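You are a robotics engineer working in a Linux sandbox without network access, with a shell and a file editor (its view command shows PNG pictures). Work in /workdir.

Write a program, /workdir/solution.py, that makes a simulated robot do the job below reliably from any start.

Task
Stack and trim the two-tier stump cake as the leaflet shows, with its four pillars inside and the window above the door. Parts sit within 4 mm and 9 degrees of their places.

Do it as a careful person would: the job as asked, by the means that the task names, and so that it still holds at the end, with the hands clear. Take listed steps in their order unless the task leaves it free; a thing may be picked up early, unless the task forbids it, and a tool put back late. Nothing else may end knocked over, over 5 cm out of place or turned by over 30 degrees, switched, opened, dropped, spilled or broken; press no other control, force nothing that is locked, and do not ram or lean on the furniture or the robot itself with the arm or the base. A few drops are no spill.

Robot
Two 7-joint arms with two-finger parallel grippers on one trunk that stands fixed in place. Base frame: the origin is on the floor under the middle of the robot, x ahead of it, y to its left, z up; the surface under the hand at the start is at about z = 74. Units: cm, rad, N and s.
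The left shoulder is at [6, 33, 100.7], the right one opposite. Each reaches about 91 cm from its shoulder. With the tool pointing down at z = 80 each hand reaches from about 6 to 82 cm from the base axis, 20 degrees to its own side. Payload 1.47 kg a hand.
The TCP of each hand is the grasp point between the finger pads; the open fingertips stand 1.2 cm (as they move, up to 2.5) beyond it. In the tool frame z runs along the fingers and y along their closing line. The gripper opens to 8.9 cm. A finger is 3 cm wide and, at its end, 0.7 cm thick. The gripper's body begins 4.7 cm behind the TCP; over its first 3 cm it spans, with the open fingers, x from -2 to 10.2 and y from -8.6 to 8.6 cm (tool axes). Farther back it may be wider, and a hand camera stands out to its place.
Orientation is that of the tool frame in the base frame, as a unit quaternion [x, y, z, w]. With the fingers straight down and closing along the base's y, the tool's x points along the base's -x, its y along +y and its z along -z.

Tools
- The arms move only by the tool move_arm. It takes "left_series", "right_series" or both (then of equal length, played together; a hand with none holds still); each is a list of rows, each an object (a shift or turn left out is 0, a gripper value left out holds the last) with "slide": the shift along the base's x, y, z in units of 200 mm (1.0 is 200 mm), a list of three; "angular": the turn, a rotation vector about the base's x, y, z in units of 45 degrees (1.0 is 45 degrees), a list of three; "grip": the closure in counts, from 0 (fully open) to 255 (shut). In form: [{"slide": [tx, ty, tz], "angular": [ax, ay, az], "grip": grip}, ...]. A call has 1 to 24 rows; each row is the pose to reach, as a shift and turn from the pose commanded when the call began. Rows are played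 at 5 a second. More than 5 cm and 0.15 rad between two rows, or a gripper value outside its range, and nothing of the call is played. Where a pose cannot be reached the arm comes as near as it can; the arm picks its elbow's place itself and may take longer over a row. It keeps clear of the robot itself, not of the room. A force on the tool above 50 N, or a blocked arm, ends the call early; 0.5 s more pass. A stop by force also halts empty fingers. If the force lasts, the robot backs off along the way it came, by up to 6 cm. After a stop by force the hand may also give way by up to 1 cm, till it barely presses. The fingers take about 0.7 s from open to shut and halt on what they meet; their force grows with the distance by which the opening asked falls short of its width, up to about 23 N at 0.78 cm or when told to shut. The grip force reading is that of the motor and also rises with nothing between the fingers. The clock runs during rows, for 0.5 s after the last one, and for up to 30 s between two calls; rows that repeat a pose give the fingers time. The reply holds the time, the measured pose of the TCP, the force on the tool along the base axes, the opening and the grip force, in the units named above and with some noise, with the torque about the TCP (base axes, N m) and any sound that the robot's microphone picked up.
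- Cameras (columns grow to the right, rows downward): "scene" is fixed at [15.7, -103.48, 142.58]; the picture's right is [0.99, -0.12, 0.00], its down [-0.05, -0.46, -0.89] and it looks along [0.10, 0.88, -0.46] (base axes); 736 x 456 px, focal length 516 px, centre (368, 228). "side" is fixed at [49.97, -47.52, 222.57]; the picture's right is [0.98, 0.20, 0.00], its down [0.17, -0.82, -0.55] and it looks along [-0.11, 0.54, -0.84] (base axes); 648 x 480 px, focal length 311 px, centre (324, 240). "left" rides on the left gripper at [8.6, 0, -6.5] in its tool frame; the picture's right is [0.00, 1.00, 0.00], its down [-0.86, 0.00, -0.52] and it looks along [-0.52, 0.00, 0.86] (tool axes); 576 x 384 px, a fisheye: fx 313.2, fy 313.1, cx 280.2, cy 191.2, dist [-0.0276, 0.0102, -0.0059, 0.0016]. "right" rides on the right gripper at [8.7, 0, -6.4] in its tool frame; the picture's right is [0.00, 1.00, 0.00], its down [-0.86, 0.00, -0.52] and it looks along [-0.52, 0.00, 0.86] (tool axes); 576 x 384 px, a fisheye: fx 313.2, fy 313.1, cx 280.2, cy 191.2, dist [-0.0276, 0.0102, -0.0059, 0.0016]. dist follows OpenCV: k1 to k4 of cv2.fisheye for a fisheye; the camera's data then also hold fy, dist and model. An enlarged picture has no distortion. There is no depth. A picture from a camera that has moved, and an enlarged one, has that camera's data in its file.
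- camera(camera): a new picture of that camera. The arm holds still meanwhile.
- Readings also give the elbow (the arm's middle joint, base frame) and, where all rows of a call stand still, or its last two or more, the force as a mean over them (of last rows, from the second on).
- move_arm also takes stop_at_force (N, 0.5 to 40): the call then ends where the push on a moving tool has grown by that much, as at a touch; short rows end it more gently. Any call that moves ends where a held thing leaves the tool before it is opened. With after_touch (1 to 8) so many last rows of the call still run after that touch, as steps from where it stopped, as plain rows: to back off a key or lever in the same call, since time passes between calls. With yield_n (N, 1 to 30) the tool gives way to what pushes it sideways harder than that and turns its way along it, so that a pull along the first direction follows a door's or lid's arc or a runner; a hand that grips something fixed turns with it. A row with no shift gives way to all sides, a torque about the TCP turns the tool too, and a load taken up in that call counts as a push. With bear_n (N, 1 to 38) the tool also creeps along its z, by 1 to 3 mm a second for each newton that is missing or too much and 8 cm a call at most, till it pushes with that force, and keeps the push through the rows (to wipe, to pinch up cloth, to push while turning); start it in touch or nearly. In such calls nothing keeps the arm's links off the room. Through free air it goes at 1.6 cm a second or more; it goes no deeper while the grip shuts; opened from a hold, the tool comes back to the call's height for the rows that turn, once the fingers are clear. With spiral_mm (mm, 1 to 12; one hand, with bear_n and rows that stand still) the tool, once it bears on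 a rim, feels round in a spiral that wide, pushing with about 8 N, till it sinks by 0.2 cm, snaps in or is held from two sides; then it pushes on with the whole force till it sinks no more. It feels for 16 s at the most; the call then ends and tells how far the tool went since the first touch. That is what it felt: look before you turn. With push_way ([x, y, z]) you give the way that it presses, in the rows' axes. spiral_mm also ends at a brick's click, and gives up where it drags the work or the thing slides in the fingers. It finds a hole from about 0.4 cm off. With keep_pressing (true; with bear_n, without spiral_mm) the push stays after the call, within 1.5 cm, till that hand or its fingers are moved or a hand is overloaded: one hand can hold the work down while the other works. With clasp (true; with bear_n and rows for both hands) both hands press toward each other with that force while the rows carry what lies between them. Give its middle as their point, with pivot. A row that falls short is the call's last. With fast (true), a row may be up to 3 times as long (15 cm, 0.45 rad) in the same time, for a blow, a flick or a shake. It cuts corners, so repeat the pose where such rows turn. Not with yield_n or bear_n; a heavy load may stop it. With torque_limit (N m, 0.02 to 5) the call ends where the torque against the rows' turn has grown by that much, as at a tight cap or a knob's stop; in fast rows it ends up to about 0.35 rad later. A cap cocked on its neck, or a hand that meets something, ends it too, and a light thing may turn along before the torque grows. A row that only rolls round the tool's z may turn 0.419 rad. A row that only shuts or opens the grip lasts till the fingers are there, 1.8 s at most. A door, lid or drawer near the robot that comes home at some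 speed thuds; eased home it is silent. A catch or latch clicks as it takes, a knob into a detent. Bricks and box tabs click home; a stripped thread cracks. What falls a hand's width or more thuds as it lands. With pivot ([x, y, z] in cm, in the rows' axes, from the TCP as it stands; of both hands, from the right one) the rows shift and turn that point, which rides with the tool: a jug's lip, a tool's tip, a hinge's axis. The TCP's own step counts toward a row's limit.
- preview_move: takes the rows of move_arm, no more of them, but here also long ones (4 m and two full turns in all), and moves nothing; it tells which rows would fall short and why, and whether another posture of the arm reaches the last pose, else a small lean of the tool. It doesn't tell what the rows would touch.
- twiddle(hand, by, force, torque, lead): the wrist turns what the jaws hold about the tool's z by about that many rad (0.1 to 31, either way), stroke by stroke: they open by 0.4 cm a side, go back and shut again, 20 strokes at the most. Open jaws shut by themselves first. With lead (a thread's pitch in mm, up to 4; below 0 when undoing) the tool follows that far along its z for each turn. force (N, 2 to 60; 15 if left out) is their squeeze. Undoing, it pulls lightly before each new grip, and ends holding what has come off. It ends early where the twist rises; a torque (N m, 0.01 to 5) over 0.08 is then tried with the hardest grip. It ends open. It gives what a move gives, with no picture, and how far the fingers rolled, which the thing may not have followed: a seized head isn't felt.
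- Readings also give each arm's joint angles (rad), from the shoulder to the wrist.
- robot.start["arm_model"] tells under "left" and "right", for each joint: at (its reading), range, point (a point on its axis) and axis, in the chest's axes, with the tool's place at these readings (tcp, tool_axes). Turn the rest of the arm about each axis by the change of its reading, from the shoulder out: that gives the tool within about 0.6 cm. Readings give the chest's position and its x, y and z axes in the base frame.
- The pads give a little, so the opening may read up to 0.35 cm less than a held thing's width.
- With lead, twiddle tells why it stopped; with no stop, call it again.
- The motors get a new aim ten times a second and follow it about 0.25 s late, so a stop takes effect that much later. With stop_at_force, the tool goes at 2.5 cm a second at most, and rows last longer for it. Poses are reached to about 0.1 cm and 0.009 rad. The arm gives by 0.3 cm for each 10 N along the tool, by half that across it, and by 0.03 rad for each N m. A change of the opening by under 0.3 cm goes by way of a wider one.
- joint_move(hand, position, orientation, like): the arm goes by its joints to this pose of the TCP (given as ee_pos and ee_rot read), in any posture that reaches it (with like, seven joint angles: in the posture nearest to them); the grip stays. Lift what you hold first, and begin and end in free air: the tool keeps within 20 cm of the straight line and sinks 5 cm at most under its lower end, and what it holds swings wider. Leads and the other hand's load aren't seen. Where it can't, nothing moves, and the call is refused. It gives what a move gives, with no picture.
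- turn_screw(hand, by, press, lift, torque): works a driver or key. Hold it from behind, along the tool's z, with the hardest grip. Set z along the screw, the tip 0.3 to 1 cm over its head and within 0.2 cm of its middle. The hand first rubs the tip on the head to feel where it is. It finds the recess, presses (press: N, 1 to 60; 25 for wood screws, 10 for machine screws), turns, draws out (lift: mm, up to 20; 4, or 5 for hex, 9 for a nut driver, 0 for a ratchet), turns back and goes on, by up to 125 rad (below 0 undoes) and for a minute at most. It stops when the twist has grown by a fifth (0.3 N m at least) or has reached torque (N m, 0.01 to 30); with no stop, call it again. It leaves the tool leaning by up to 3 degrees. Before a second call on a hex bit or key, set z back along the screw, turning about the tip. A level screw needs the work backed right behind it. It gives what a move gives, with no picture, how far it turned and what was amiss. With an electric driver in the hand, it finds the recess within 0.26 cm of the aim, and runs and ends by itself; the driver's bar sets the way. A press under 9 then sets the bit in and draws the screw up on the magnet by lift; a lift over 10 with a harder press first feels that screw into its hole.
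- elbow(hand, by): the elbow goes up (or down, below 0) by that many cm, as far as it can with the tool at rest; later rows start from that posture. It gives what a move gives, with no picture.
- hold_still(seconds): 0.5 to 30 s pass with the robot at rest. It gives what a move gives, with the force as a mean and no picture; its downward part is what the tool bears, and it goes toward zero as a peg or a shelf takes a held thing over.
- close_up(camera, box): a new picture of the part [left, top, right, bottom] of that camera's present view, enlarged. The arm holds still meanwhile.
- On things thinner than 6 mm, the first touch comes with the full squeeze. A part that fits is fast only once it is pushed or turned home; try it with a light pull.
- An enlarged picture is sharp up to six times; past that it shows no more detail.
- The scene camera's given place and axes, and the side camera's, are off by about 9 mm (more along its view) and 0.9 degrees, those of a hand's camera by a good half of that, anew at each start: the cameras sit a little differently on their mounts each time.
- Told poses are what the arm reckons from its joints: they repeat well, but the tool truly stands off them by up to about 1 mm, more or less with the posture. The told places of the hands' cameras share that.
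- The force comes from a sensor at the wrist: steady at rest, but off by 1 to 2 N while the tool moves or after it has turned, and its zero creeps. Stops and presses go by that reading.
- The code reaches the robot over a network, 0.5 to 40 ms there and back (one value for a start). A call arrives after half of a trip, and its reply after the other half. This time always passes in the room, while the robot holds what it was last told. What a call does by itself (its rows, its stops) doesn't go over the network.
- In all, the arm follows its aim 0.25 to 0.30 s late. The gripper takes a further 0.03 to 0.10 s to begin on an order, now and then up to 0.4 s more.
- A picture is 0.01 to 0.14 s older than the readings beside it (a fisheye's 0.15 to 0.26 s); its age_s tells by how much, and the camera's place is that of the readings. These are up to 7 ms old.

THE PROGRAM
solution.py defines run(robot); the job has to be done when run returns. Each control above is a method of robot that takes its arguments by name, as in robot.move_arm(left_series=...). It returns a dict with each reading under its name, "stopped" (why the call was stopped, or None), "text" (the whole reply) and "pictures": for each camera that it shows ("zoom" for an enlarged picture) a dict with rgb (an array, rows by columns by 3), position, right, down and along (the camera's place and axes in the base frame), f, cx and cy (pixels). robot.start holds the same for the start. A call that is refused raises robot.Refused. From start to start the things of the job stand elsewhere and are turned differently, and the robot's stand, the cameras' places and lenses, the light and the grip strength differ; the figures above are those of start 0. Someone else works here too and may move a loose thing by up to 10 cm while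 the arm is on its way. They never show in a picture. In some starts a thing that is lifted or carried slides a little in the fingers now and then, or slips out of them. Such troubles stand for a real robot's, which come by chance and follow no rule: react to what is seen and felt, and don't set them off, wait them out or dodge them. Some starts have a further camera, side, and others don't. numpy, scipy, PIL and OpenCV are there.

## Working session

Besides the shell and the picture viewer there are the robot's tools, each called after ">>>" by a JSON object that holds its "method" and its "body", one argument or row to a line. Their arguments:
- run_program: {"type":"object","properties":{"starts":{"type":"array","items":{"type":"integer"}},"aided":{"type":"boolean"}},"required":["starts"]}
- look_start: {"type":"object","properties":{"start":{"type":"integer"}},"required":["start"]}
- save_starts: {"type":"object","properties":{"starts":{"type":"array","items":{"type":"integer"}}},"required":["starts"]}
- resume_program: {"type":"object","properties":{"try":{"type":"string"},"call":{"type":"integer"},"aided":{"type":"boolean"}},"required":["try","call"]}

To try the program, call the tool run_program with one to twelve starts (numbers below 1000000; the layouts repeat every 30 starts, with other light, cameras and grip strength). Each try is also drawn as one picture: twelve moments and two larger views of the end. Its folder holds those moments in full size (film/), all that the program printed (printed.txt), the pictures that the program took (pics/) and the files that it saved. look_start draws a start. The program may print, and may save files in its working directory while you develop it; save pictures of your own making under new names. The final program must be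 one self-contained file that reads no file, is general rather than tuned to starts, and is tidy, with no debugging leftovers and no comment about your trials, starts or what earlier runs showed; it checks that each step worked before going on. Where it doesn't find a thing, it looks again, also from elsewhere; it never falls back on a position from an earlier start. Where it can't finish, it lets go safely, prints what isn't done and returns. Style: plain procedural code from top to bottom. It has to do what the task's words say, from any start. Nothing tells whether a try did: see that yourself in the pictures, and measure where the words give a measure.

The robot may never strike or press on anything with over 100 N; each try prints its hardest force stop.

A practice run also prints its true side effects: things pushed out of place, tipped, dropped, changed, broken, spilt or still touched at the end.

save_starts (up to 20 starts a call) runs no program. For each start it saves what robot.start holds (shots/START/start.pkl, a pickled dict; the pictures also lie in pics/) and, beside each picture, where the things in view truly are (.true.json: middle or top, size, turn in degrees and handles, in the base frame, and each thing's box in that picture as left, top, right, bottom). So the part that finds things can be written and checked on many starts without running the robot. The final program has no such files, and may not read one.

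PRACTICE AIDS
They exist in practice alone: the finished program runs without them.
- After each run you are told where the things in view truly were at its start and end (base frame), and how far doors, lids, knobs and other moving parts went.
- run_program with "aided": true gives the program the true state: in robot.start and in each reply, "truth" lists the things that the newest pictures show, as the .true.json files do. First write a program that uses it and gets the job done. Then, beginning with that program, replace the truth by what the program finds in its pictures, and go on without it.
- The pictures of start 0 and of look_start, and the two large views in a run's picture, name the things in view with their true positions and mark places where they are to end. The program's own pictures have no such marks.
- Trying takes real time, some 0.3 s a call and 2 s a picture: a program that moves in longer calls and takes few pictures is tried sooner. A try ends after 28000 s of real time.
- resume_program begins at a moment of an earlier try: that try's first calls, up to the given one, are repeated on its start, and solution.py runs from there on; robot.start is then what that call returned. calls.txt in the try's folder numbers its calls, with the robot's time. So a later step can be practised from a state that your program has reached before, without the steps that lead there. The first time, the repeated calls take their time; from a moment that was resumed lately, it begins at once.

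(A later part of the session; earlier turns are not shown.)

```bash
cd /workdir; cat dev/src/a_base.py dev/src/b_vision.py
```

```text
"""Stack and trim the two-tier stump cake.

The hand cameras are calibrated on the cake's holes. Each part is then found by its colour,
measured by fitting its outline, gripped, measured again in the fingers, felt into its hole
or slot and checked in a picture. Units are cm, N and degrees; joint angles are in rad.
A pose is a 4 x 4 matrix, a shape is a list of convex solids.
"""
import itertools
import math

import cv2
import numpy as np
from numpy.linalg import inv, norm
from scipy import ndimage
from scipy.optimize import least_squares
from scipy.spatial import ConvexHull
from scipy.spatial.transform import Rotation

HANDS = ("right", "left")
state = {}


# ---------------------------------------------------------------- poses and solids

def shift(x=0.0, y=0.0, z=0.0):
    pose = np.eye(4)
    pose[:3, 3] = x, y, z
    return pose


def turn(x=0.0, y=0.0, z=0.0):
    """The pose that turns by a rotation vector."""
    pose = np.eye(4)
    pose[:3, :3] = cv2.Rodrigues(np.radians([x, y, z], dtype=float))[0]
    return pose


def turn_of(pose):
    return np.degrees(Rotation.from_matrix(pose[..., :3, :3]).as_rotvec())


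def motion(six):
    return shift(*six[:3]) @ turn(*six[3:6])


def apply(pose, points):
    return np.asarray(points, float) @ pose[:3, :3].T + pose[:3, 3]


def tilt_of(pose):
    return math.degrees(math.acos(np.clip(pose[2, 2], -1, 1)))


def heading_of(pose):
    return math.degrees(math.atan2(pose[1, 0], pose[0, 0]))


def aim(heading, pitch=0.0, roll=0.0):
    """Fingers down, the camera looking toward heading, the fingers leaning that way by pitch."""
    return turn(z=heading) @ turn(y=-pitch) @ turn(x=roll) @ np.diag([-1.0, 1, -1, 1])


def box(xs, ys, zs):
    return np.array(list(itertools.product(xs, ys, zs)), float)


def lathe(profile, x=0.0, y=0.0, sides=24):
    """Corners of a round body, from (radius, height) pairs."""
    angles = np.arange(sides) * 2 * math.pi / sides
    return np.array([(x + r * math.cos(a), y + r * math.sin(a), z) for r, z in profile for a in angles])


def shelf(half_width, half_depth, middle, layers):
    """Corners of an elliptic plate that is cut off at y = 0, from (height, inset) pairs."""
    cut = math.asin(-middle / half_depth)
    return np.array([((half_width - inset) * math.cos(a), middle + (half_depth - inset) * math.sin(a), z)
                     for a in np.linspace(math.pi - cut, 2 * math.pi + cut, 20) for z, inset in layers])


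def arch(layers):
    """Corners of the door's round-topped plate, from (depth, inset) pairs."""
    return np.array([corner for y, inset in layers for a in np.linspace(0, math.pi, 11)
                     for corner in (((1.78 - inset) * math.cos(a), y, z)
                                    for z in (inset - 2.71, 0.69 + (1.78 - inset) * math.sin(a)))])


def solid(colour, *corners, sharp=True):
    """A convex solid. The outline of a sharp one is exact enough to be fitted to pictures."""
    corners = np.vstack(corners)
    middle = (corners.min(0) + corners.max(0)) / 2
    return dict(colour=colour, corners=corners, sharp=sharp, middle=middle,
                size=norm(corners - middle, axis=1).max(),
                planes=np.unique(ConvexHull(corners).equations.round(5), axis=0))


def hole(x, y, z, radius):
    return solid("dark", lathe([(radius, z), (radius, z + 0.005)], x, y))


def moved(piece, change):
    return solid(piece["colour"], apply(change, piece["corners"]), sharp=piece["sharp"])


def placed(shape, pose):
    return [(pose, piece) for piece in shape]


def cast(bodies, eye, rays):
    """For each ray, the index of the first of the placed solids that it meets, and how far away."""
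    first, far = np.full(len(rays), -1), np.full(len(rays), np.inf)
    for index, (pose, piece) in enumerate(bodies):
        origin = (eye - pose[:3, 3]) @ pose[:3, :3]
        to_middle = piece["middle"] - origin
        along = rays @ (pose[:3, :3] @ to_middle)
        near = np.flatnonzero(along ** 2 > to_middle @ to_middle - piece["size"] ** 2)
        if len(near):
            normals, offsets = piece["planes"][:, :3], piece["planes"][:, 3]
            slope = rays[near] @ (pose[:3, :3] @ normals.T) + 1e-12
            meet = -(normals @ origin + offsets) / slope
            enter = np.where(slope < 0, meet, -np.inf).max(1)
            hit = (enter > 0) & (enter < far[near]) & (enter < np.where(slope > 0, meet, np.inf).min(1))
            first[near[hit]], far[near[hit]] = index, enter[hit]
    return first, far


def clearance(points, bodies, radii=0.0, enough=4.0):
    """The least distance, up to enough, between some points or balls and the placed solids."""
    least = enough
    radii = np.broadcast_to(radii, len(points))
    low, high = (points - radii[:, None]).min(0), (points + radii[:, None]).max(0)
    for pose, piece in bodies:
        middle = pose[:3, :3] @ piece["middle"] + pose[:3, 3]
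        if norm(middle - np.clip(middle, low, high)) > piece["size"] + least:
            continue
        near = ((points - middle) ** 2).sum(1) < (piece["size"] + max(least, 0) + radii) ** 2
        if near.any():
            local = (points[near] - pose[:3, 3]) @ pose[:3, :3]
            outside = (local @ piece["planes"][:, :3].T + piece["planes"][:, 3]).max(1)
            least = min(least, (outside - radii[near]).min())
    return least


def skin(piece, spacing):
    """Points spread over the surface of a solid."""
    found = [piece["corners"]]
    for a, b, c in piece["corners"][ConvexHull(piece["corners"]).simplices]:
        n = math.ceil(2 * max(norm(a - b), norm(b - c), norm(c - a)) / spacing)
        found.append([a + (b - a) * i / n + (c - a) * j / n for i in range(n + 1) for j in range(n + 1 - i)])
    found = np.vstack(found)
    first = np.unique(np.floor(found / spacing), axis=0, return_index=True)[1]
    return found[np.union1d(first, np.arange(len(piece["corners"])))]


# ---------------------------------------------------------------- shapes of the things

CAKE_HEIGHT = 10.2
PILLAR_HOLES = [(-2.103, 4.208), (2.103, 4.208), (-2.103, 0.0), (2.103, 0.0)]
TOADSTOOL_HOLES = [(-5.205, -5.413), (5.011, -5.611)]
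CAKE_HOLES = [(x, y, 0) for x, y in PILLAR_HOLES + TOADSTOOL_HOLES]
CANDLE_HOLES = [(0.0, -1.4), (-2.4, 0.4), (2.4, 0.4)]
DOOR_SLOT = shift(0, -9.3, -6.2)
FUNGUS_SLOTS = [turn(z=angle) @ shift(0, -radius, height)
                for angle, radius, height in ((68.0, 9.35, -6.06), (45.5, 9.3, -3.33), (-45.5, 9.22, -3.87))]
TIER_SEAT = shift(0, 2.104, 0.15)
TIER_HEIGHT = 6.3
RACK_PLACES = {"pillar": [(x, 2.8) for x in (-7.8, -2.6, 2.6, 7.8)], "candle": [(x, -2.8) for x in (-3.0, 1.0, 5.0)]}
RACK_FLOOR, RACK_TOP = 0.5, 2.8

TAB = [solid("plain", box((-0.78, 0.78), (0, 2.32), zs), box((-0.48, 0.48), (2.78,), zs), sharp=sharp)
       for zs, sharp in (((0.21, 0.23), True), ((-0.21, 0.21), False), ((-0.23, -0.21), True))]
SHAPES = {
    "cake": [solid("plain", lathe([(9.35, -9), (9.35, 0)], sides=40), sharp=False),
             solid("plain", lathe([(13, -CAKE_HEIGHT), (13, -9)], sides=48), sharp=False)]
    + [hole(x, y, 0, 1.09) for x, y in PILLAR_HOLES] + [hole(x, y, 0, 0.46) for x, y in TOADSTOOL_HOLES],
    "tier": [solid("white", lathe([(6, 0.28), (6, 0.3)], sides=64)),
             solid("plain", lathe([(6, 0), (6, 0.28)], sides=32), sharp=False),
             solid("plain", lathe([(4.47, 0.3), (4.47, TIER_HEIGHT)], sides=32), sharp=False)]
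    + [hole(x, y, TIER_HEIGHT, 0.625) for x, y in CANDLE_HOLES],
    "pillar": [solid("white", lathe([(0.8, 0), (0.9, 0.1), (0.9, 9.05), (0.8, 9.15)])),
               hole(0, 0, 9.15, 0.68), hole(0, 0, -0.005, 0.68)],
    "candle": [solid("yellow", lathe([(0.33, 0), (0.45, 0.3), (0.45, 7.0), (0.25, 7.5)], sides=16)),
               solid("plain", lathe([(0.07, 7.5), (0.07, 8.25)], sides=6))],
    "door": [solid("teal", arch(((0, 0.06), (-0.06, 0), (-0.94, 0), (-1, 0.06)))),
             solid("plain", box((-1.95, 1.95), (-2.72, -1.06), (-2.7, -2.07)))] + TAB,
    "fungus": [solid("orange", shelf(1.9, 1.43, -1.01, ((0.61, 0), (0.74, 0)))),
               solid("rust", shelf(1.06, 0.8, -0.56, ((0.74, 0), (0.88, 0)))),
               solid("plain", shelf(2.38, 1.79, -1.27, ((-0.55, 0.05), (-0.5, 0), (0.48, 0), (0.61, 0.13))))] + TAB,
    "toadstool": [solid("red", lathe([(1.38, 2.19), (1.61, 2.44), (1.58, 2.89), (1.39, 3.39), (0.89, 3.79), (0.1, 3.93)])),
                  solid("white", lathe([(0.81, 0), (0.86, 0.5), (0.62, 2.19)], sides=16)),
                  solid("plain", lathe([(0.06, -2.13), (0.28, -1.71), (0.28, 0)], sides=12))],
    "rack": [solid("plain", box((-11.5, 11.5), (-5, 5), (0, RACK_TOP)))],
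    "ring": [solid("plain", lathe([(4.3, 0), (4.3, 4)]), sharp=False)],
    "room": [solid("table", box((-60, 20), (-150, 150), (-5, 0))),
             solid("wall", box((19.5, 25), (-150, 150), (0, 100))),
             solid("wall", box((0, 20), (-21.5, 21.5), (0,)), box((18.3, 20), (-21.5, 21.5), (27,)))],
}
SHAPES["upturned"] = [solid("wafer", TAB[2]["corners"] - (0, 0, 0.01))] + SHAPES["fungus"][:-1]

FULL_OPEN = 8.88
FINGER = [solid("hand", box((-1.55, 1.55), (0, 0.85), (0,)), box((-1.55, 1.55), (0, 1.55), (-1.6, -4.1))),
          solid("hand", box((-1.45, 1.45), (0, 1.9), (-4.1,)), box((-1.45, 1.45), (0, 4.4), (-8.3, -9.5)))]
PALM = [solid("hand", box((-2.3, 2.3), (-5, 5), (-4.7,)), box((-3.8, 3.8), (-5.2, 5.2), (-9, -16))),
        solid("hand", box((7.2, 11), (-1.6, 1.6), (-10, -6.3)), box((3, 8), (-1.6, 1.6), (-13,))),
        solid("hand", box((-5.8, -3), (-1.7, 1.7), (-12.2, -7.8)))]
FINGER_SKIN = np.vstack([skin(FINGER[0], 0.6), skin(FINGER[1], 1.3)])
PALM_SKIN = np.vstack([skin(piece, 1.6) for piece in PALM])
LENS = np.array([[0, -0.8562, -0.5167, 8.65], [1, 0, 0, 0], [0, -0.5167, 0.8562, -6.45], [0, 0, 0, 1]])


def fingertip(opening):
    """How far the fingertips stand beyond the TCP: they swing on links."""
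    return math.sqrt(5.5 ** 2 - (3.5465 - (FULL_OPEN - opening) / 2) ** 2) - 3.004


def finger_poses(opening):
    return [turn(z=side) @ shift(0, opening / 2, fingertip(opening)) for side in (0, 180)]


def hand_skin(opening):
    return np.vstack([PALM_SKIN] + [apply(pose, FINGER_SKIN) for pose in finger_poses(opening)])


# ---------------------------------------------------------------- pictures

# Ranges of log red/green, log green/blue (both against the table's) and log brightness.
COLOURS = {
    "red": ((0.37, 2.0), (-0.50, 0.02), (-2.5, 2.0)),
    "orange": ((0.16, 0.50), (-0.28, 0.50), (-0.9, 2.0)),
    "rust": ((0.11, 0.50), (-0.52, -0.28), (-1.0, 2.0)),
    "teal": ((-1.50, -0.20), (-0.50, -0.02), (-2.5, 2.0)),
    "yellow": ((-0.03, 0.17), (0.24, 1.20), (-1.0, 2.0)),
    "wafer": ((0.0, 0.13), (0.09, 0.28), (-0.7, 0.5)),
    "moss": ((-0.50, -0.12), (0.08, 0.90), (-1.5, 2.0)),
    "white": ((-0.22, -0.04), (-0.38, -0.10), (-0.65, 2.0)),
}
# Sheen washes these out along slanted tracks: their second range is of green/blue less so much of red/green.
SLANTS = {"orange": 1.4, "rust": 1.4}


def project(pic, points):
    x, y, z = np.moveaxis((np.asarray(points, float) - pic["pose"][:3, 3]) @ pic["pose"][:3, :3], -1, 0)
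    if pic["dist"] is None:
        gain = 1 / np.maximum(z, 1e-3)
    else:
        radius = np.hypot(x, y) + 1e-9
        angle = np.arctan2(radius, z)
        gain = angle * np.polyval(pic["dist"], angle ** 2) / radius
    return np.stack([x * gain, y * gain], -1) * pic["f"] + pic["centre"]


def rays_of(pic, pixels):
    flat = (np.asarray(pixels, float) - pic["centre"]) / pic["f"]
    radius = norm(flat, axis=-1, keepdims=True) + 1e-9
    angle = np.arctan(radius)
    if pic["dist"] is not None:
        for _ in range(6):
            angle = radius / np.polyval(pic["dist"], angle ** 2)
    return np.concatenate([flat / radius * np.sin(angle), np.cos(angle)], -1) @ pic["pose"][:3, :3].T


def sample(image, pixels, outside=0.0):
    pixels = np.clip(pixels, -1e4, 1e4).astype(np.float32)
    return cv2.remap(image, pixels[..., 0], pixels[..., 1], cv2.INTER_LINEAR,
                     borderMode=cv2.BORDER_CONSTANT, borderValue=(outside,) * 3)


def within(pic, pixels, border=2):
    return ((pixels > border) & (pixels < np.array(pic["rgb"].shape[1::-1]) - 1 - border)).all(-1)


def tints(rgb):
    red, green, blue = np.moveaxis(np.log(rgb + 8), -1, 0)
    bright = np.log(rgb.mean(-1) + 8)
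    return np.stack([red - green, green - blue, bright - np.percentile(bright, 65)], -1).astype(np.float32)


def likeness(pic, colour, shaded=False):
    """How much each pixel has a colour, from 0 to 1. With shaded, its brightness doesn't count."""
    if (colour, shaded) not in pic:
        tint = tints(pic["rgb"]) - state["table tint"][pic["hand"]]
        tint[..., 1] -= SLANTS.get(colour, 0) * tint[..., 0]
        low, high = np.array(COLOURS[colour]).T
        inside = np.minimum(tint - low, high - tint) / (0.06, 0.08, 0.3) + 0.5
        pic[colour, shaded] = inside.clip(0, 1)[..., :2 if shaded else 3].prod(-1).astype(np.float32)
    return pic[colour, shaded]


def read_picture(hand, raw):
    """A camera's new picture with its calibrated pose and the hand's own fingers as they stand."""
    told, tool, joints = np.eye(4), tool_of(hand), joints_of(hand)
    told[:3] = np.array([raw["right"], raw["down"], raw["along"], raw["position"]], float).T
    told[:3, :3] = Rotation.from_matrix(told[:3, :3]).as_matrix()
    fisheye = raw.get("dist") is not None and np.any(raw["dist"])
    return dict(hand=hand, told=told, joints=joints, pose=drift(hand, joints, state["bias"][hand]) @ told @ state["mount"][hand],
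                rgb=cv2.GaussianBlur(np.asarray(raw["rgb"], np.float32), (0, 0), 0.6 if fisheye else 1.0),
                f=np.array([raw["f"], raw.get("fy", raw["f"]) if fisheye else raw["f"]]),
                centre=np.array([raw["cx"], raw["cy"]]) - 0.5,
                dist=np.r_[raw["dist"][::-1], 1.0] if fisheye else None,
                fingers=[body for pose in finger_poses(opening_of(hand)) for body in placed(FINGER, tool @ pose)]
                + placed(PALM[:1], tool))


def table_tint(pic):
    """The commonest tint of the surface in front of a hand camera."""
    xs, ys = np.meshgrid(np.arange(0, 28, 0.5), np.arange(-30, 30, 0.5))
    pixels = project(pic, np.stack([xs + pic["pose"][0, 3], ys + pic["pose"][1, 3], xs * 0 + state["table"]], -1))
    seen = sample(tints(pic["rgb"]), pixels)[within(pic, pixels)]
    seen = seen[seen[:, 2] > -0.5, :2]
    tint = np.median(seen[seen[:, 1] > np.percentile(seen[:, 1], 30)], axis=0)
    for width in (0.08, 0.05, 0.04):
        tint = np.median(seen[norm(seen - tint, axis=1) < width], axis=0)
    return np.r_[tint, 0.0]


# ---------------------------------------------------------------- fitting a shape to pictures

def outline(pic, shape, pose, others):
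    """Points on the visible outlines of a shape, their outward normals in the picture, their solids."""
    scale = pic["f"][0] / norm(apply(pose, shape[0]["middle"]) - pic["pose"][:3, 3])
    points, normals, owners = [], [], []
    for index, piece in enumerate(shape):
        if piece["sharp"]:
            flat = project(pic, apply(pose, piece["corners"]))
            ring = cv2.convexHull(flat.astype(np.float32), returnPoints=False)[:, 0]
            sides = flat[np.roll(ring, -1)] - flat[ring]
            lengths = norm(sides, axis=1) + 1e-9
            at = np.linspace(0, lengths.sum(), int(np.clip(lengths.sum() / scale / 0.16, 12, 200)), endpoint=False)
            side = np.searchsorted(np.cumsum(lengths), at, side="right")
            rest = ((np.cumsum(lengths)[side] - at) / lengths[side])[:, None]
            points.append(piece["corners"][ring[side]] * rest + piece["corners"][np.roll(ring, -1)[side]] * (1 - rest))
            normals.append(sides[side, ::-1] * (1, -1) / lengths[side, None])
            owners.append(np.full(len(at), index))
    points, normals, owners = np.vstack(points), np.vstack(normals), np.concatenate(owners)
    pixels, eye = project(pic, apply(pose, points)), pic["pose"][:3, 3]
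    bodies = placed(shape, pose) + others + pic["fingers"]
    inner = cast(bodies, eye, rays_of(pic, pixels - normals * 0.04 * scale))[0]
    outer, outer_far = cast(bodies, eye, rays_of(pic, pixels + normals * 0.1 * scale))
    hidden = (outer >= len(shape)) & (outer_far < norm(apply(pose, points) - eye, axis=1) - 0.5)
    keep = (inner == owners) & (outer != owners) & ~hidden & within(pic, pixels, 4)
    return points[keep], normals[keep], owners[keep], scale


def find_edges(pic, shape, pose, others, reach):
    """For each outline point, the picture's best edge within reach along its normal, and its strength."""
    points, normals, owners, scale = outline(pic, shape, pose, others)
    if not len(points):
        return None
    pixels = project(pic, apply(pose, points))
    blur = max(1.0, reach * scale / 14)
    gap, span = round(2.5 * blur), max(reach * scale, 2.0)
    steps = np.arange(-math.ceil(span) - gap, math.ceil(span) + gap + 1)
    lines = pixels[:, None] + normals[:, None] * steps[:, None]
    beside = normals[:, None, ::-1] * (1, -1) * max(1.0, 0.04 * scale)
    rgb = sum(sample(pic["rgb"], lines + k * beside) for k in (-1, 0, 1)) / 3
    rise = ndimage.gaussian_filter1d(rgb, blur, axis=1, order=1, mode="nearest")
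    slope = norm(rise, axis=2)
    contrast = slope * (blur + 1) * 2.5 / (rgb.mean(2) + 25) * within(pic, lines, gap)
    worth = contrast / (contrast + 0.15)
    for index in np.unique(owners):
        mine, colour = owners == index, shape[index]["colour"]
        if colour == "dark":
            worth[mine] *= np.where(rise[mine].sum(2) > 0, 1, 0.1)
        elif colour in COLOURS:
            like = ndimage.gaussian_filter1d(sample(likeness(pic, colour, True), lines[mine]), blur, axis=1)
            worth[mine] *= (0.25 + 0.75 * np.roll(like, gap, 1)) * (1 - 0.6 * np.roll(like, -gap, 1))
    worth *= (slope >= np.roll(slope, 1, 1)) & (slope >= np.roll(slope, -1, 1)) & (abs(steps) <= span)
    best = (worth * np.exp(-0.7 * (steps / span) ** 2)).argmax(1).clip(1, len(steps) - 2)
    before, peak, after = (slope[np.arange(len(best)), best + k] for k in (-1, 0, 1))
    where = steps[best] + (0.5 * (before - after) / np.minimum(before - 2 * peak + after, -1e-6)).clip(-0.5, 0.5)
    return dict(pic=pic, points=points, normals=normals / scale, found=pixels + normals * where[:, None],
                worth=worth[np.arange(len(best)), best])


def misfit(edges, world):
    return ((project(edges["pic"], world) - edges["found"]) * edges["normals"]).sum(1)


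def fit(pics, shape, pose, sigma, others=(), reach=0.6, axes=None):
    """Moves a pose till the shape's outline lies on the pictures' edges.

    sigma tells how far the pose may be off along and about the given axes (else its own).
    Returns the pose and the share of the visible outline that has an edge.
    """
    axes = pose if axes is None else axes
    start, six, stiff = inv(axes) @ pose, np.zeros(6), 1 / np.array(sigma, float) ** 2
    reaches = [max(0.12, reach * 0.68 ** k) for k in range(math.ceil(math.log(reach / 0.12) / 0.385) + 2)]
    for reach in reaches:
        seen = [edges for pic in pics if (edges := find_edges(pic, shape, pose, list(others), reach))]
        if not seen:
            return pose, 0.0
        trust = min(1, 30 / sum(len(edges["points"]) for edges in seen)) / (0.02 + 0.15 * reach) ** 2
        for _ in range(4):
            normal, push = np.diag(stiff), -stiff * six
            for edges in seen:
                world = apply(pose, edges["points"])
                error = misfit(edges, world)
                slope = np.stack([misfit(edges, world + 0.01 * axis) - error for axis in axes[:3, :3].T], 1) / 0.01
                rows = np.hstack([slope, np.radians(np.cross(apply(inv(axes), world) - six[:3], slope))])
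                weight = trust * edges["worth"] / (1 + (error / (0.3 * reach)) ** 2)
                normal += rows.T @ (rows * weight[:, None])
                push -= rows.T @ (error * weight)
            step = np.linalg.solve(normal, push)
            six = np.r_[six[:3] + step[:3], turn_of(turn(*step[3:]) @ turn(*six[3:]))]
            pose = axes @ motion(six) @ start
    good = np.concatenate([(abs(misfit(e, apply(pose, e["points"]))) < 0.07) * np.minimum(1, e["worth"] / 0.25)
                           for e in seen])
    return pose, good.sum() / max(len(good), 20)


def best_fit(pics, shape, pose, sigma, others, axes, starts):
    """Fits from the given pose and, if that is poor or turns it much, from some (shift, turn) starts around it."""
    fits = []
    for start in [np.zeros(6)] + starts:
        found, support = fit(pics, shape, axes @ motion(start) @ inv(axes) @ pose, sigma, others, 0.6, axes)
        worth = support - max(0, norm(turn_of(found @ inv(pose))) - 6) / 50
        fits.append((worth - (0.08 if fits else 0), found, support))
        if fits[0][0] >= 0.85:
            break
    return max(fits, key=lambda entry: entry[0])[1:]


def colour_match(pics, shape, pose, others=(), around=None):
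    """Overlap, from 0 to 1, of the pixels that have the shape's colours and those that should."""
    corners = apply(pose, np.vstack([piece["corners"] for piece in shape]))
    both = either = 1e-6
    for pic in pics:
        flat = project(pic, corners if around is None else around)
        xs, ys = np.meshgrid(*[np.linspace(low, high, 36) for low, high in zip(flat.min(0), flat.max(0))])
        pixels = np.stack([xs, ys], -1).reshape(1, -1, 2)
        first = cast(placed(shape, pose) + list(others) + pic["fingers"], pic["pose"][:3, 3], rays_of(pic, pixels[0]))[0]
        shown = (first < len(shape)) & within(pic, pixels[0])
        for colour in {piece["colour"] for piece in shape} & set(COLOURS):
            like = sample(likeness(pic, colour), pixels)[0] * shown
            should = np.isin(first, [i for i, piece in enumerate(shape) if piece["colour"] == colour]) & shown
            both += like[should].sum()
            either += should.sum() + (0 if colour == "white" else like[~should].sum())
    return both / either if either > 10 else 0.0
```

```bash
cd /workdir; cat dev/src/c_arm.py
```

```text
# ---------------------------------------------------------------- the arms

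def call(control, **arguments):
    reply = getattr(state["robot"], control)(**arguments)
    state["readings"].update(reply)
    return reply


def drift(hand, joints, bias):
    """The change from a hand's told pose to its true one, if its joints read off by some degrees."""
    true, told = forward(hand, np.array([joints + np.radians(bias), joints]))[0]
    return true @ inv(told)


def tool_of(hand):
    told = shift(*state["readings"][hand + "_ee_pos"])
    told[:3, :3] = Rotation.from_quat(state["readings"][hand + "_ee_rot"]).as_matrix()
    return drift(hand, joints_of(hand), state["bias"][hand]) @ told


def joints_of(hand):
    return np.array(state["readings"][hand + "_joint angles"], float)


def opening_of(hand):
    return float(np.clip(state["readings"][hand + "_opening"], 0, FULL_OPEN))


def read_arm(start, hand):
    """The arm's joints as screws in the base frame."""
    model, chest = start["arm_model"][hand], shift(*start["chest position"])
    chest[:3, :3] = np.transpose(start["chest axes"])
    axes = np.array(model["axis"]) @ chest[:3, :3].T
    axes /= norm(axes, axis=1, keepdims=True)
    points, screws, tool = apply(chest, model["point"]), np.zeros((7, 4, 4)), shift(*model["tcp"])
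    screws[:, :3, :3] = [np.cross(np.eye(3), axis) for axis in axes]
    screws[:, :3, 3] = np.cross(points, axes)
    tool[:3, :3] = Rotation.from_matrix(np.transpose(model["tool_axes"])).as_matrix()
    return dict(axes=axes, points=points, screws=screws, tool=chest @ tool,
                at=np.array(model["at"]), limits=np.array(model["range"]).T)


def forward(hand, joints):
    """Tool poses, joint places and joint axes for rows of joint angles."""
    arm = state["arm"][hand]
    pose, points, axes = np.tile(np.eye(4), (len(joints), 1, 1)), [], []
    for k, screw in enumerate(arm["screws"]):
        points.append(pose[:, :3, :3] @ arm["points"][k] + pose[:, :3, 3])
        axes.append(pose[:, :3, :3] @ arm["axes"][k])
        angle = (joints[:, k] - arm["at"][k])[:, None, None]
        pose = pose @ (np.eye(4) + np.sin(angle) * screw + (1 - np.cos(angle)) * (screw @ screw))
    return pose @ arm["tool"], np.stack(points, 1), np.stack(axes, 1)


def postures(hand, poses, like=None):
    """Elbow-up joint angles for tool poses, and how awkward each is (infinite if out of reach)."""
    arm, poses = state["arm"][hand], np.array(poses)
    low, high = arm["limits"]
    joints = np.tile([0, 0, 0, 1.8, 0, 1.5, 0] if like is None else like, (len(poses), 1))
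    if like is None:
        wrist = poses[:, :3, 3] - 20 * poses[:, :3, 2] - arm["points"][0]
        joints[:, 0] = np.arctan2(wrist[:, 1], np.maximum(wrist[:, 0], 5)) * np.sign(arm["axes"][0, 2])
    rest, ease = joints.copy(), np.array([0.1, 0, 1, 0, 0.1, 0, 0])
    for step in range(36):
        tools, points, axes = forward(hand, joints)
        rolling = step > 12 or like is not None
        error = np.hstack([(poses[:, :3, 3] - tools[:, :3, 3]) / 30,
                           np.radians(turn_of(poses @ inv(tools))) if rolling
                           else np.cross(tools[:, :3, 2], poses[:, :3, 2])])
        if step == 12 and like is None:
            joints[:, 6] += np.radians(turn_of(poses @ inv(tools)) * axes[:, 6]).sum(1)
            joints[:, 6] = (joints[:, 6] + math.pi) % (2 * math.pi) - math.pi
            continue
        slopes = np.concatenate([np.cross(axes, tools[:, None, :3, 3] - points) / 30, axes], 2)
        inward = np.clip(joints, low + 0.35, high - 0.35) - joints
        firm = 1e4 if step > 20 else 300
        normal = firm * slopes @ slopes.transpose(0, 2, 1) + np.eye(7) * (ease + 8 * (inward != 0) + 1.5)[:, None]
        push = firm * (slopes @ error[..., None])[..., 0] + ease * (rest - joints) + 8 * inward
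        change = np.linalg.solve(normal, push[..., None])[..., 0]
        joints = joints + change / np.maximum(1, abs(change).max(1, keepdims=True) / 0.35)
    margin = np.minimum(joints - low, high - joints).min(1)
    agility = np.linalg.svd(slopes, compute_uv=False)[:, -1]
    cost = 0.5 * abs(joints[:, 2]) + 6 * np.maximum(0, 0.4 - margin) + 15 * np.maximum(0, 0.25 - agility)
    return joints, np.where((norm(error, axis=1) < 0.005) & (margin > 0.12) & (agility > 0.06), cost, np.inf)


def obstacles(*skip):
    """The solids of everything known, but for the given things and what is in a hand."""
    return [body for thing in state["things"] if thing["pose"] is not None and not thing["held"]
            and not any(thing is other for other in skip) for body in placed(thing["shape"], thing["pose"])]


def arm_clearance(hand, joints, bodies):
    """Least distance from the forearm and wrist, taken as rows of balls, to the solids."""
    tools, points, _ = forward(hand, np.atleast_2d(joints))
    balls = [points[:, 3] + (points[:, 5] - points[:, 3]) * k for k in (0, 0.25, 0.5, 0.75, 1)]
    balls += [points[:, 6]] + [tools[:, :3, 3] - back * tools[:, :3, 2] for back in (17, 21, 25)]
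    return clearance(np.vstack(balls), bodies, np.repeat([6.5] * 4 + [7.0, 5.0, 4.5, 4.5, 4.5], len(tools)))


def carried_skin(hand):
    """Points on a hand as it is now, and on what it holds, in the tool's frame."""
    held = [apply(thing["held"][1], skin(piece, 1.0)) for thing in load_of(hand) for piece in thing["shape"]]
    return np.vstack([hand_skin(opening_of(hand))] + held)


def between(start, end, spacing=2.0):
    """Poses along the straight move from one pose to another."""
    move, spin = end[:3, 3] - start[:3, 3], turn_of(end @ inv(start))
    count = max(1, math.ceil(norm(move) / spacing), math.ceil(norm(spin) / spacing / 4))
    return [shift(*(start[:3, 3] + move * k / count)) @ turn(*(spin * k / count)) @ shift(*-start[:3, 3]) @ start
            for k in range(count + 1)]


def all_clear(poses, points, bodies, margin):
    return all(clearance(apply(pose, points), bodies, enough=margin) >= margin for pose in poses)


def play(hand, rows, **options):
    """Plays rows of (shift, turn) from the present pose. False if a touch or anything else stopped them."""
    rows = [dict(slide=(move / 20).tolist(), angular=(spin / 45).tolist()) for move, spin in rows]
    try:
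        return not call("move_arm", **{hand + "_series": rows}, **options)["stopped"]
    except state["robot"].Refused:
        return False


def slide(hand, goal, step=4.0, guard=None, settle=0):
    """Moves the tool straight, step cm a row, and rests for some rows. False if it was stopped.

    With guard, it stops where it meets that force.
    """
    here = tool_of(hand)
    move, spin = goal[:3, 3] - here[:3, 3], turn_of(goal @ inv(here))
    count = max(1, math.ceil(norm(move) / step), math.ceil(norm(spin) / 7))
    for done in range(0, count, 20):
        shares = [k / count for k in range(1, min(20, count - done) + 1)]
        shares += shares[-1:] * (settle if done + 20 >= count else 0)
        if not play(hand, [(move * share, spin * share) for share in shares], **({"stop_at_force": guard} if guard else {})):
            return False
    return True


def set_opening(hand, opening):
    call("move_arm", **{hand + "_series": [{"grip": round(255 * (1 - np.clip(opening / FULL_OPEN, 0, 1)))}] * 2})


def load_of(hand):
    return [thing for thing in state["things"] if thing["held"] and thing["held"][0] == hand]


def arrived(hand, goal):
    error = inv(goal) @ tool_of(hand)
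    return norm(error[:3, 3]) < 0.4 and norm(turn_of(error)) < 2


def ways_out(hand, pose, joints, points, bodies):
    """The (length, pose, joints) of free places above a pose, some nearer the middle of the arm's reach."""
    outward, margin = pose[:2, 3] - state["arm"][hand]["points"][0, :2], min(1.5, clearance(apply(pose, points), bodies) - 0.3)
    inward = outward / norm(outward) * np.clip(45 - norm(outward), -14, 9)
    moves = [(0, 0, 6), (0, 0, 12), (*inward / 2, 8), (0, 0, 19), (*inward, 19)]
    ends = [shift(*move) @ pose for move in moves]
    return [(0, pose, joints)] + [(norm(move), end, angles) for move, end, angles, cost
                                  in zip(moves, ends, *postures(hand, ends, joints))
                                  if cost < np.inf and all_clear(between(pose, end), points, bodies, margin)]


def stations(hand, first, last, length, angle):
    """Joint angles and tool poses on the way between two postures, at most length and angle apart."""
    path = np.linspace(first, last, 200)
    poses = forward(hand, path)[0]
    progress = np.cumsum(np.maximum(norm(np.diff(poses[:, :3, 3], axis=0), axis=1) / length,
                                    norm(turn_of(poses[1:] @ inv(poses[:-1])), axis=1) / angle))
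    marks = np.linspace(0, progress[-1], math.floor(progress[-1]) + 2)[1:]
    picks = 1 + np.searchsorted(progress, marks).clip(0, 198)
    return path[picks], poses[picks]


def glide(hand, first, last):
    """Leads the tool gently along the path that it takes between two postures."""
    poses = stations(hand, first, last, 2.5, 6)[1]
    for done in range(0, len(poses), 24):
        here = tool_of(hand)
        if not play(hand, [(pose[:3, 3] - here[:3, 3], turn_of(pose @ inv(here))) for pose in poses[done:done + 24]]):
            return False
    return True


def swing(hand, first, last):
    """Takes the arm by its joints between two postures, in hops so short that it keeps to that path."""
    for joints, pose in zip(*stations(hand, first, last, 32, 150)):
        try:
            if call("joint_move", hand=hand, position=pose[:3, 3].tolist(), like=joints.tolist(),
                    orientation=Rotation.from_matrix(pose[:3, :3]).as_quat().tolist())["stopped"]:
                return False
        except state["robot"].Refused:
            return glide(hand, joints_of(hand), last)
    return True


def free_move(hand, goal):
    """Takes the hand to a pose through free air, lifting it on the way as needed. False if it isn't there."""
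    here, points, step = tool_of(hand), carried_skin(hand), 2.0 if load_of(hand) else 4.0
    bodies = obstacles() + placed(PALM, tool_of(HANDS[1 - HANDS.index(hand)]))
    margin = min([1.5] + [clearance(apply(pose, points), bodies) - 0.3 for pose in (here, goal)])
    (joints,), (cost,) = postures(hand, [goal])
    if cost == np.inf:
        return False
    if abs(joints - joints_of(hand)).max() < 0.4 and all_clear(between(here, goal, 1.0), points, bodies, margin):
        if not slide(hand, goal, step, settle=2):
            return False
        if arrived(hand, goal):
            return True
    routes = itertools.product(ways_out(hand, tool_of(hand), joints_of(hand), points, bodies),
                               ways_out(hand, goal, joints, points, bodies))
    for (rise, up, first), (_, down, last) in sorted(routes, key=lambda route: route[0][0] + route[1][0]):
        path = np.linspace(first, last, 3 + int(abs(first - last).max() / 0.07))
        if arm_clearance(hand, path, bodies) > 1 and all_clear(forward(hand, path)[0], points, bodies, 2.5):
            return ((not rise or slide(hand, up, step)) and (glide if load_of(hand) else swing)(hand, first, last)
                    and norm((tool_of(hand) - down)[:3, 3]) < 2 and slide(hand, goal, step, settle=2) and arrived(hand, goal))
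    return False


def park(hand):
    """Takes an idle hand up to its own side, out of the other's way."""
    side = 1 if hand == "left" else -1
    spots = [shift(33, 50 * side, 112) @ aim(heading) for heading in (-40 * side, -90 * side, 180, 90 * side)]
    if norm(tool_of(hand)[:3, 3] - spots[0][:3, 3]) > 3:
        roll = abs(postures(hand, spots)[0][:, 6] - joints_of(hand)[6])
        any(free_move(hand, spots[k]) for k in np.argsort(roll))


def travel(hand, goal):
    park(HANDS[1 - HANDS.index(hand)])
    return free_move(hand, goal)


# ---------------------------------------------------------------- looking with a hand camera

def snap(hand):
    return read_picture(hand, call("camera", camera=hand)["pictures"][hand])


def zoom(hand, points):
    """An enlarged picture of some points, or a plain one if they don't fit into it."""
    view = dict(state["first"][hand], pose=tool_of(hand) @ LENS @ state["mount"][hand])
    size = np.array(view["rgb"].shape[1::-1])
    pixels = project(view, points).clip(0, size)
    side = max(96, np.ptp(pixels, axis=0).max() + 24)
    if side > size[1] - 20:
        return snap(hand)
    corner = ((pixels.min(0) + pixels.max(0) - side) / 2).clip(0, size - side)
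    reply = call("close_up", camera=hand, box=[int(v) for v in np.r_[corner, corner + side]])
    return read_picture(hand, reply["pictures"]["zoom"])


def corners_of(shape, pose, spread=0.0):
    corners = apply(pose, np.vstack([piece["corners"] for piece in shape]))
    return (corners[:, None] + box(*[(-spread, spread)] * 2, (0,))).reshape(-1, 3) if spread else corners


def viewpoint(target, distance, heading, pitch, roll=0.0, off=19.0):
    """The tool pose that shows a point from a distance, off degrees from the way the fingers point."""
    sight = np.array([-math.sin(math.radians(off)), 0, math.cos(math.radians(off))])
    return shift(*target) @ aim(heading, pitch, roll) @ shift(*(-distance * sight - LENS[:3, 3]))


def go_to_best(hands, choices):
    """Takes a hand to the cheapest of some (cost, pose) choices that is in free air. Returns that hand."""
    ranked, bodies = [], obstacles()
    for hand in hands:
        joints, costs = postures(hand, [pose for _, pose in choices])
        costs += 0.5 * abs(joints - joints_of(hand)).max(1) + [cost for cost, _ in choices]
        ranked += [(costs[k], hand, k, joints[k]) for k in np.flatnonzero(costs < np.inf)]
    tries = 0
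    for _, hand, k, joints in sorted(ranked, key=lambda entry: entry[0]):
        if all_clear([choices[k][1]], carried_skin(hand), bodies, 3) and arm_clearance(hand, joints, bodies) > 2:
            if travel(hand, choices[k][1]):
                return hand
            tries += 1
            if tries == 6:
                break
    return None


def view(hands, points, earlier=(), skip=(), like=None, facing=(0, 0, 1)):
    """An enlarged picture of some points, from a free side that adds to the earlier pictures of them.

    The side that they are facing is preferred and, with like, a hand that is turned as in that pose.
    """
    middle, bodies, choices = (points.min(0) + points.max(0)) / 2, obstacles(*skip), []
    nearest = max(19, 3 * norm(points - middle, axis=1).max())
    sights = [(middle - pic["pose"][:3, 3]) / norm(middle - pic["pose"][:3, 3]) for pic in earlier]
    probes = points[::max(1, len(points) // 24)]
    loads = [thing for thing in state["things"] if thing["held"]]
    for heading, pitch, farther in itertools.product(range(0, 360, 30), (-15, 5, 22), (0, 8, 16)):
        pose = viewpoint(middle, nearest + farther, heading, pitch, off=11 if loads else 19)
        eye = apply(pose, LENS[:3, 3])
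        lengths = norm(probes - eye, axis=1)
        load = [body for thing in loads for body in placed(thing["shape"], pose @ thing["held"][1])]
        pic = dict(state["first"][hands[0]], pose=pose @ LENS)
        hidden = np.mean((cast(bodies + load, eye, (probes - eye) / lengths[:, None])[1] < lengths - 1.5)
                         | ~within(pic, project(pic, probes), 12))
        sight = (middle - eye) / norm(middle - eye)
        apart = min([norm(sight - other) for other in sights], default=1)
        turned = 12 * max(0, 0.5 + sight @ facing) + (0 if like is None else norm(turn_of(pose @ inv(like))) / 25)
        choices.append((8 * hidden + 6 * max(0, 0.7 - apart) + farther / 12 + abs(pitch - 5) / 30 + turned, pose))
    hand = go_to_best(hands, choices)
    return zoom(hand, points) if hand else None
```

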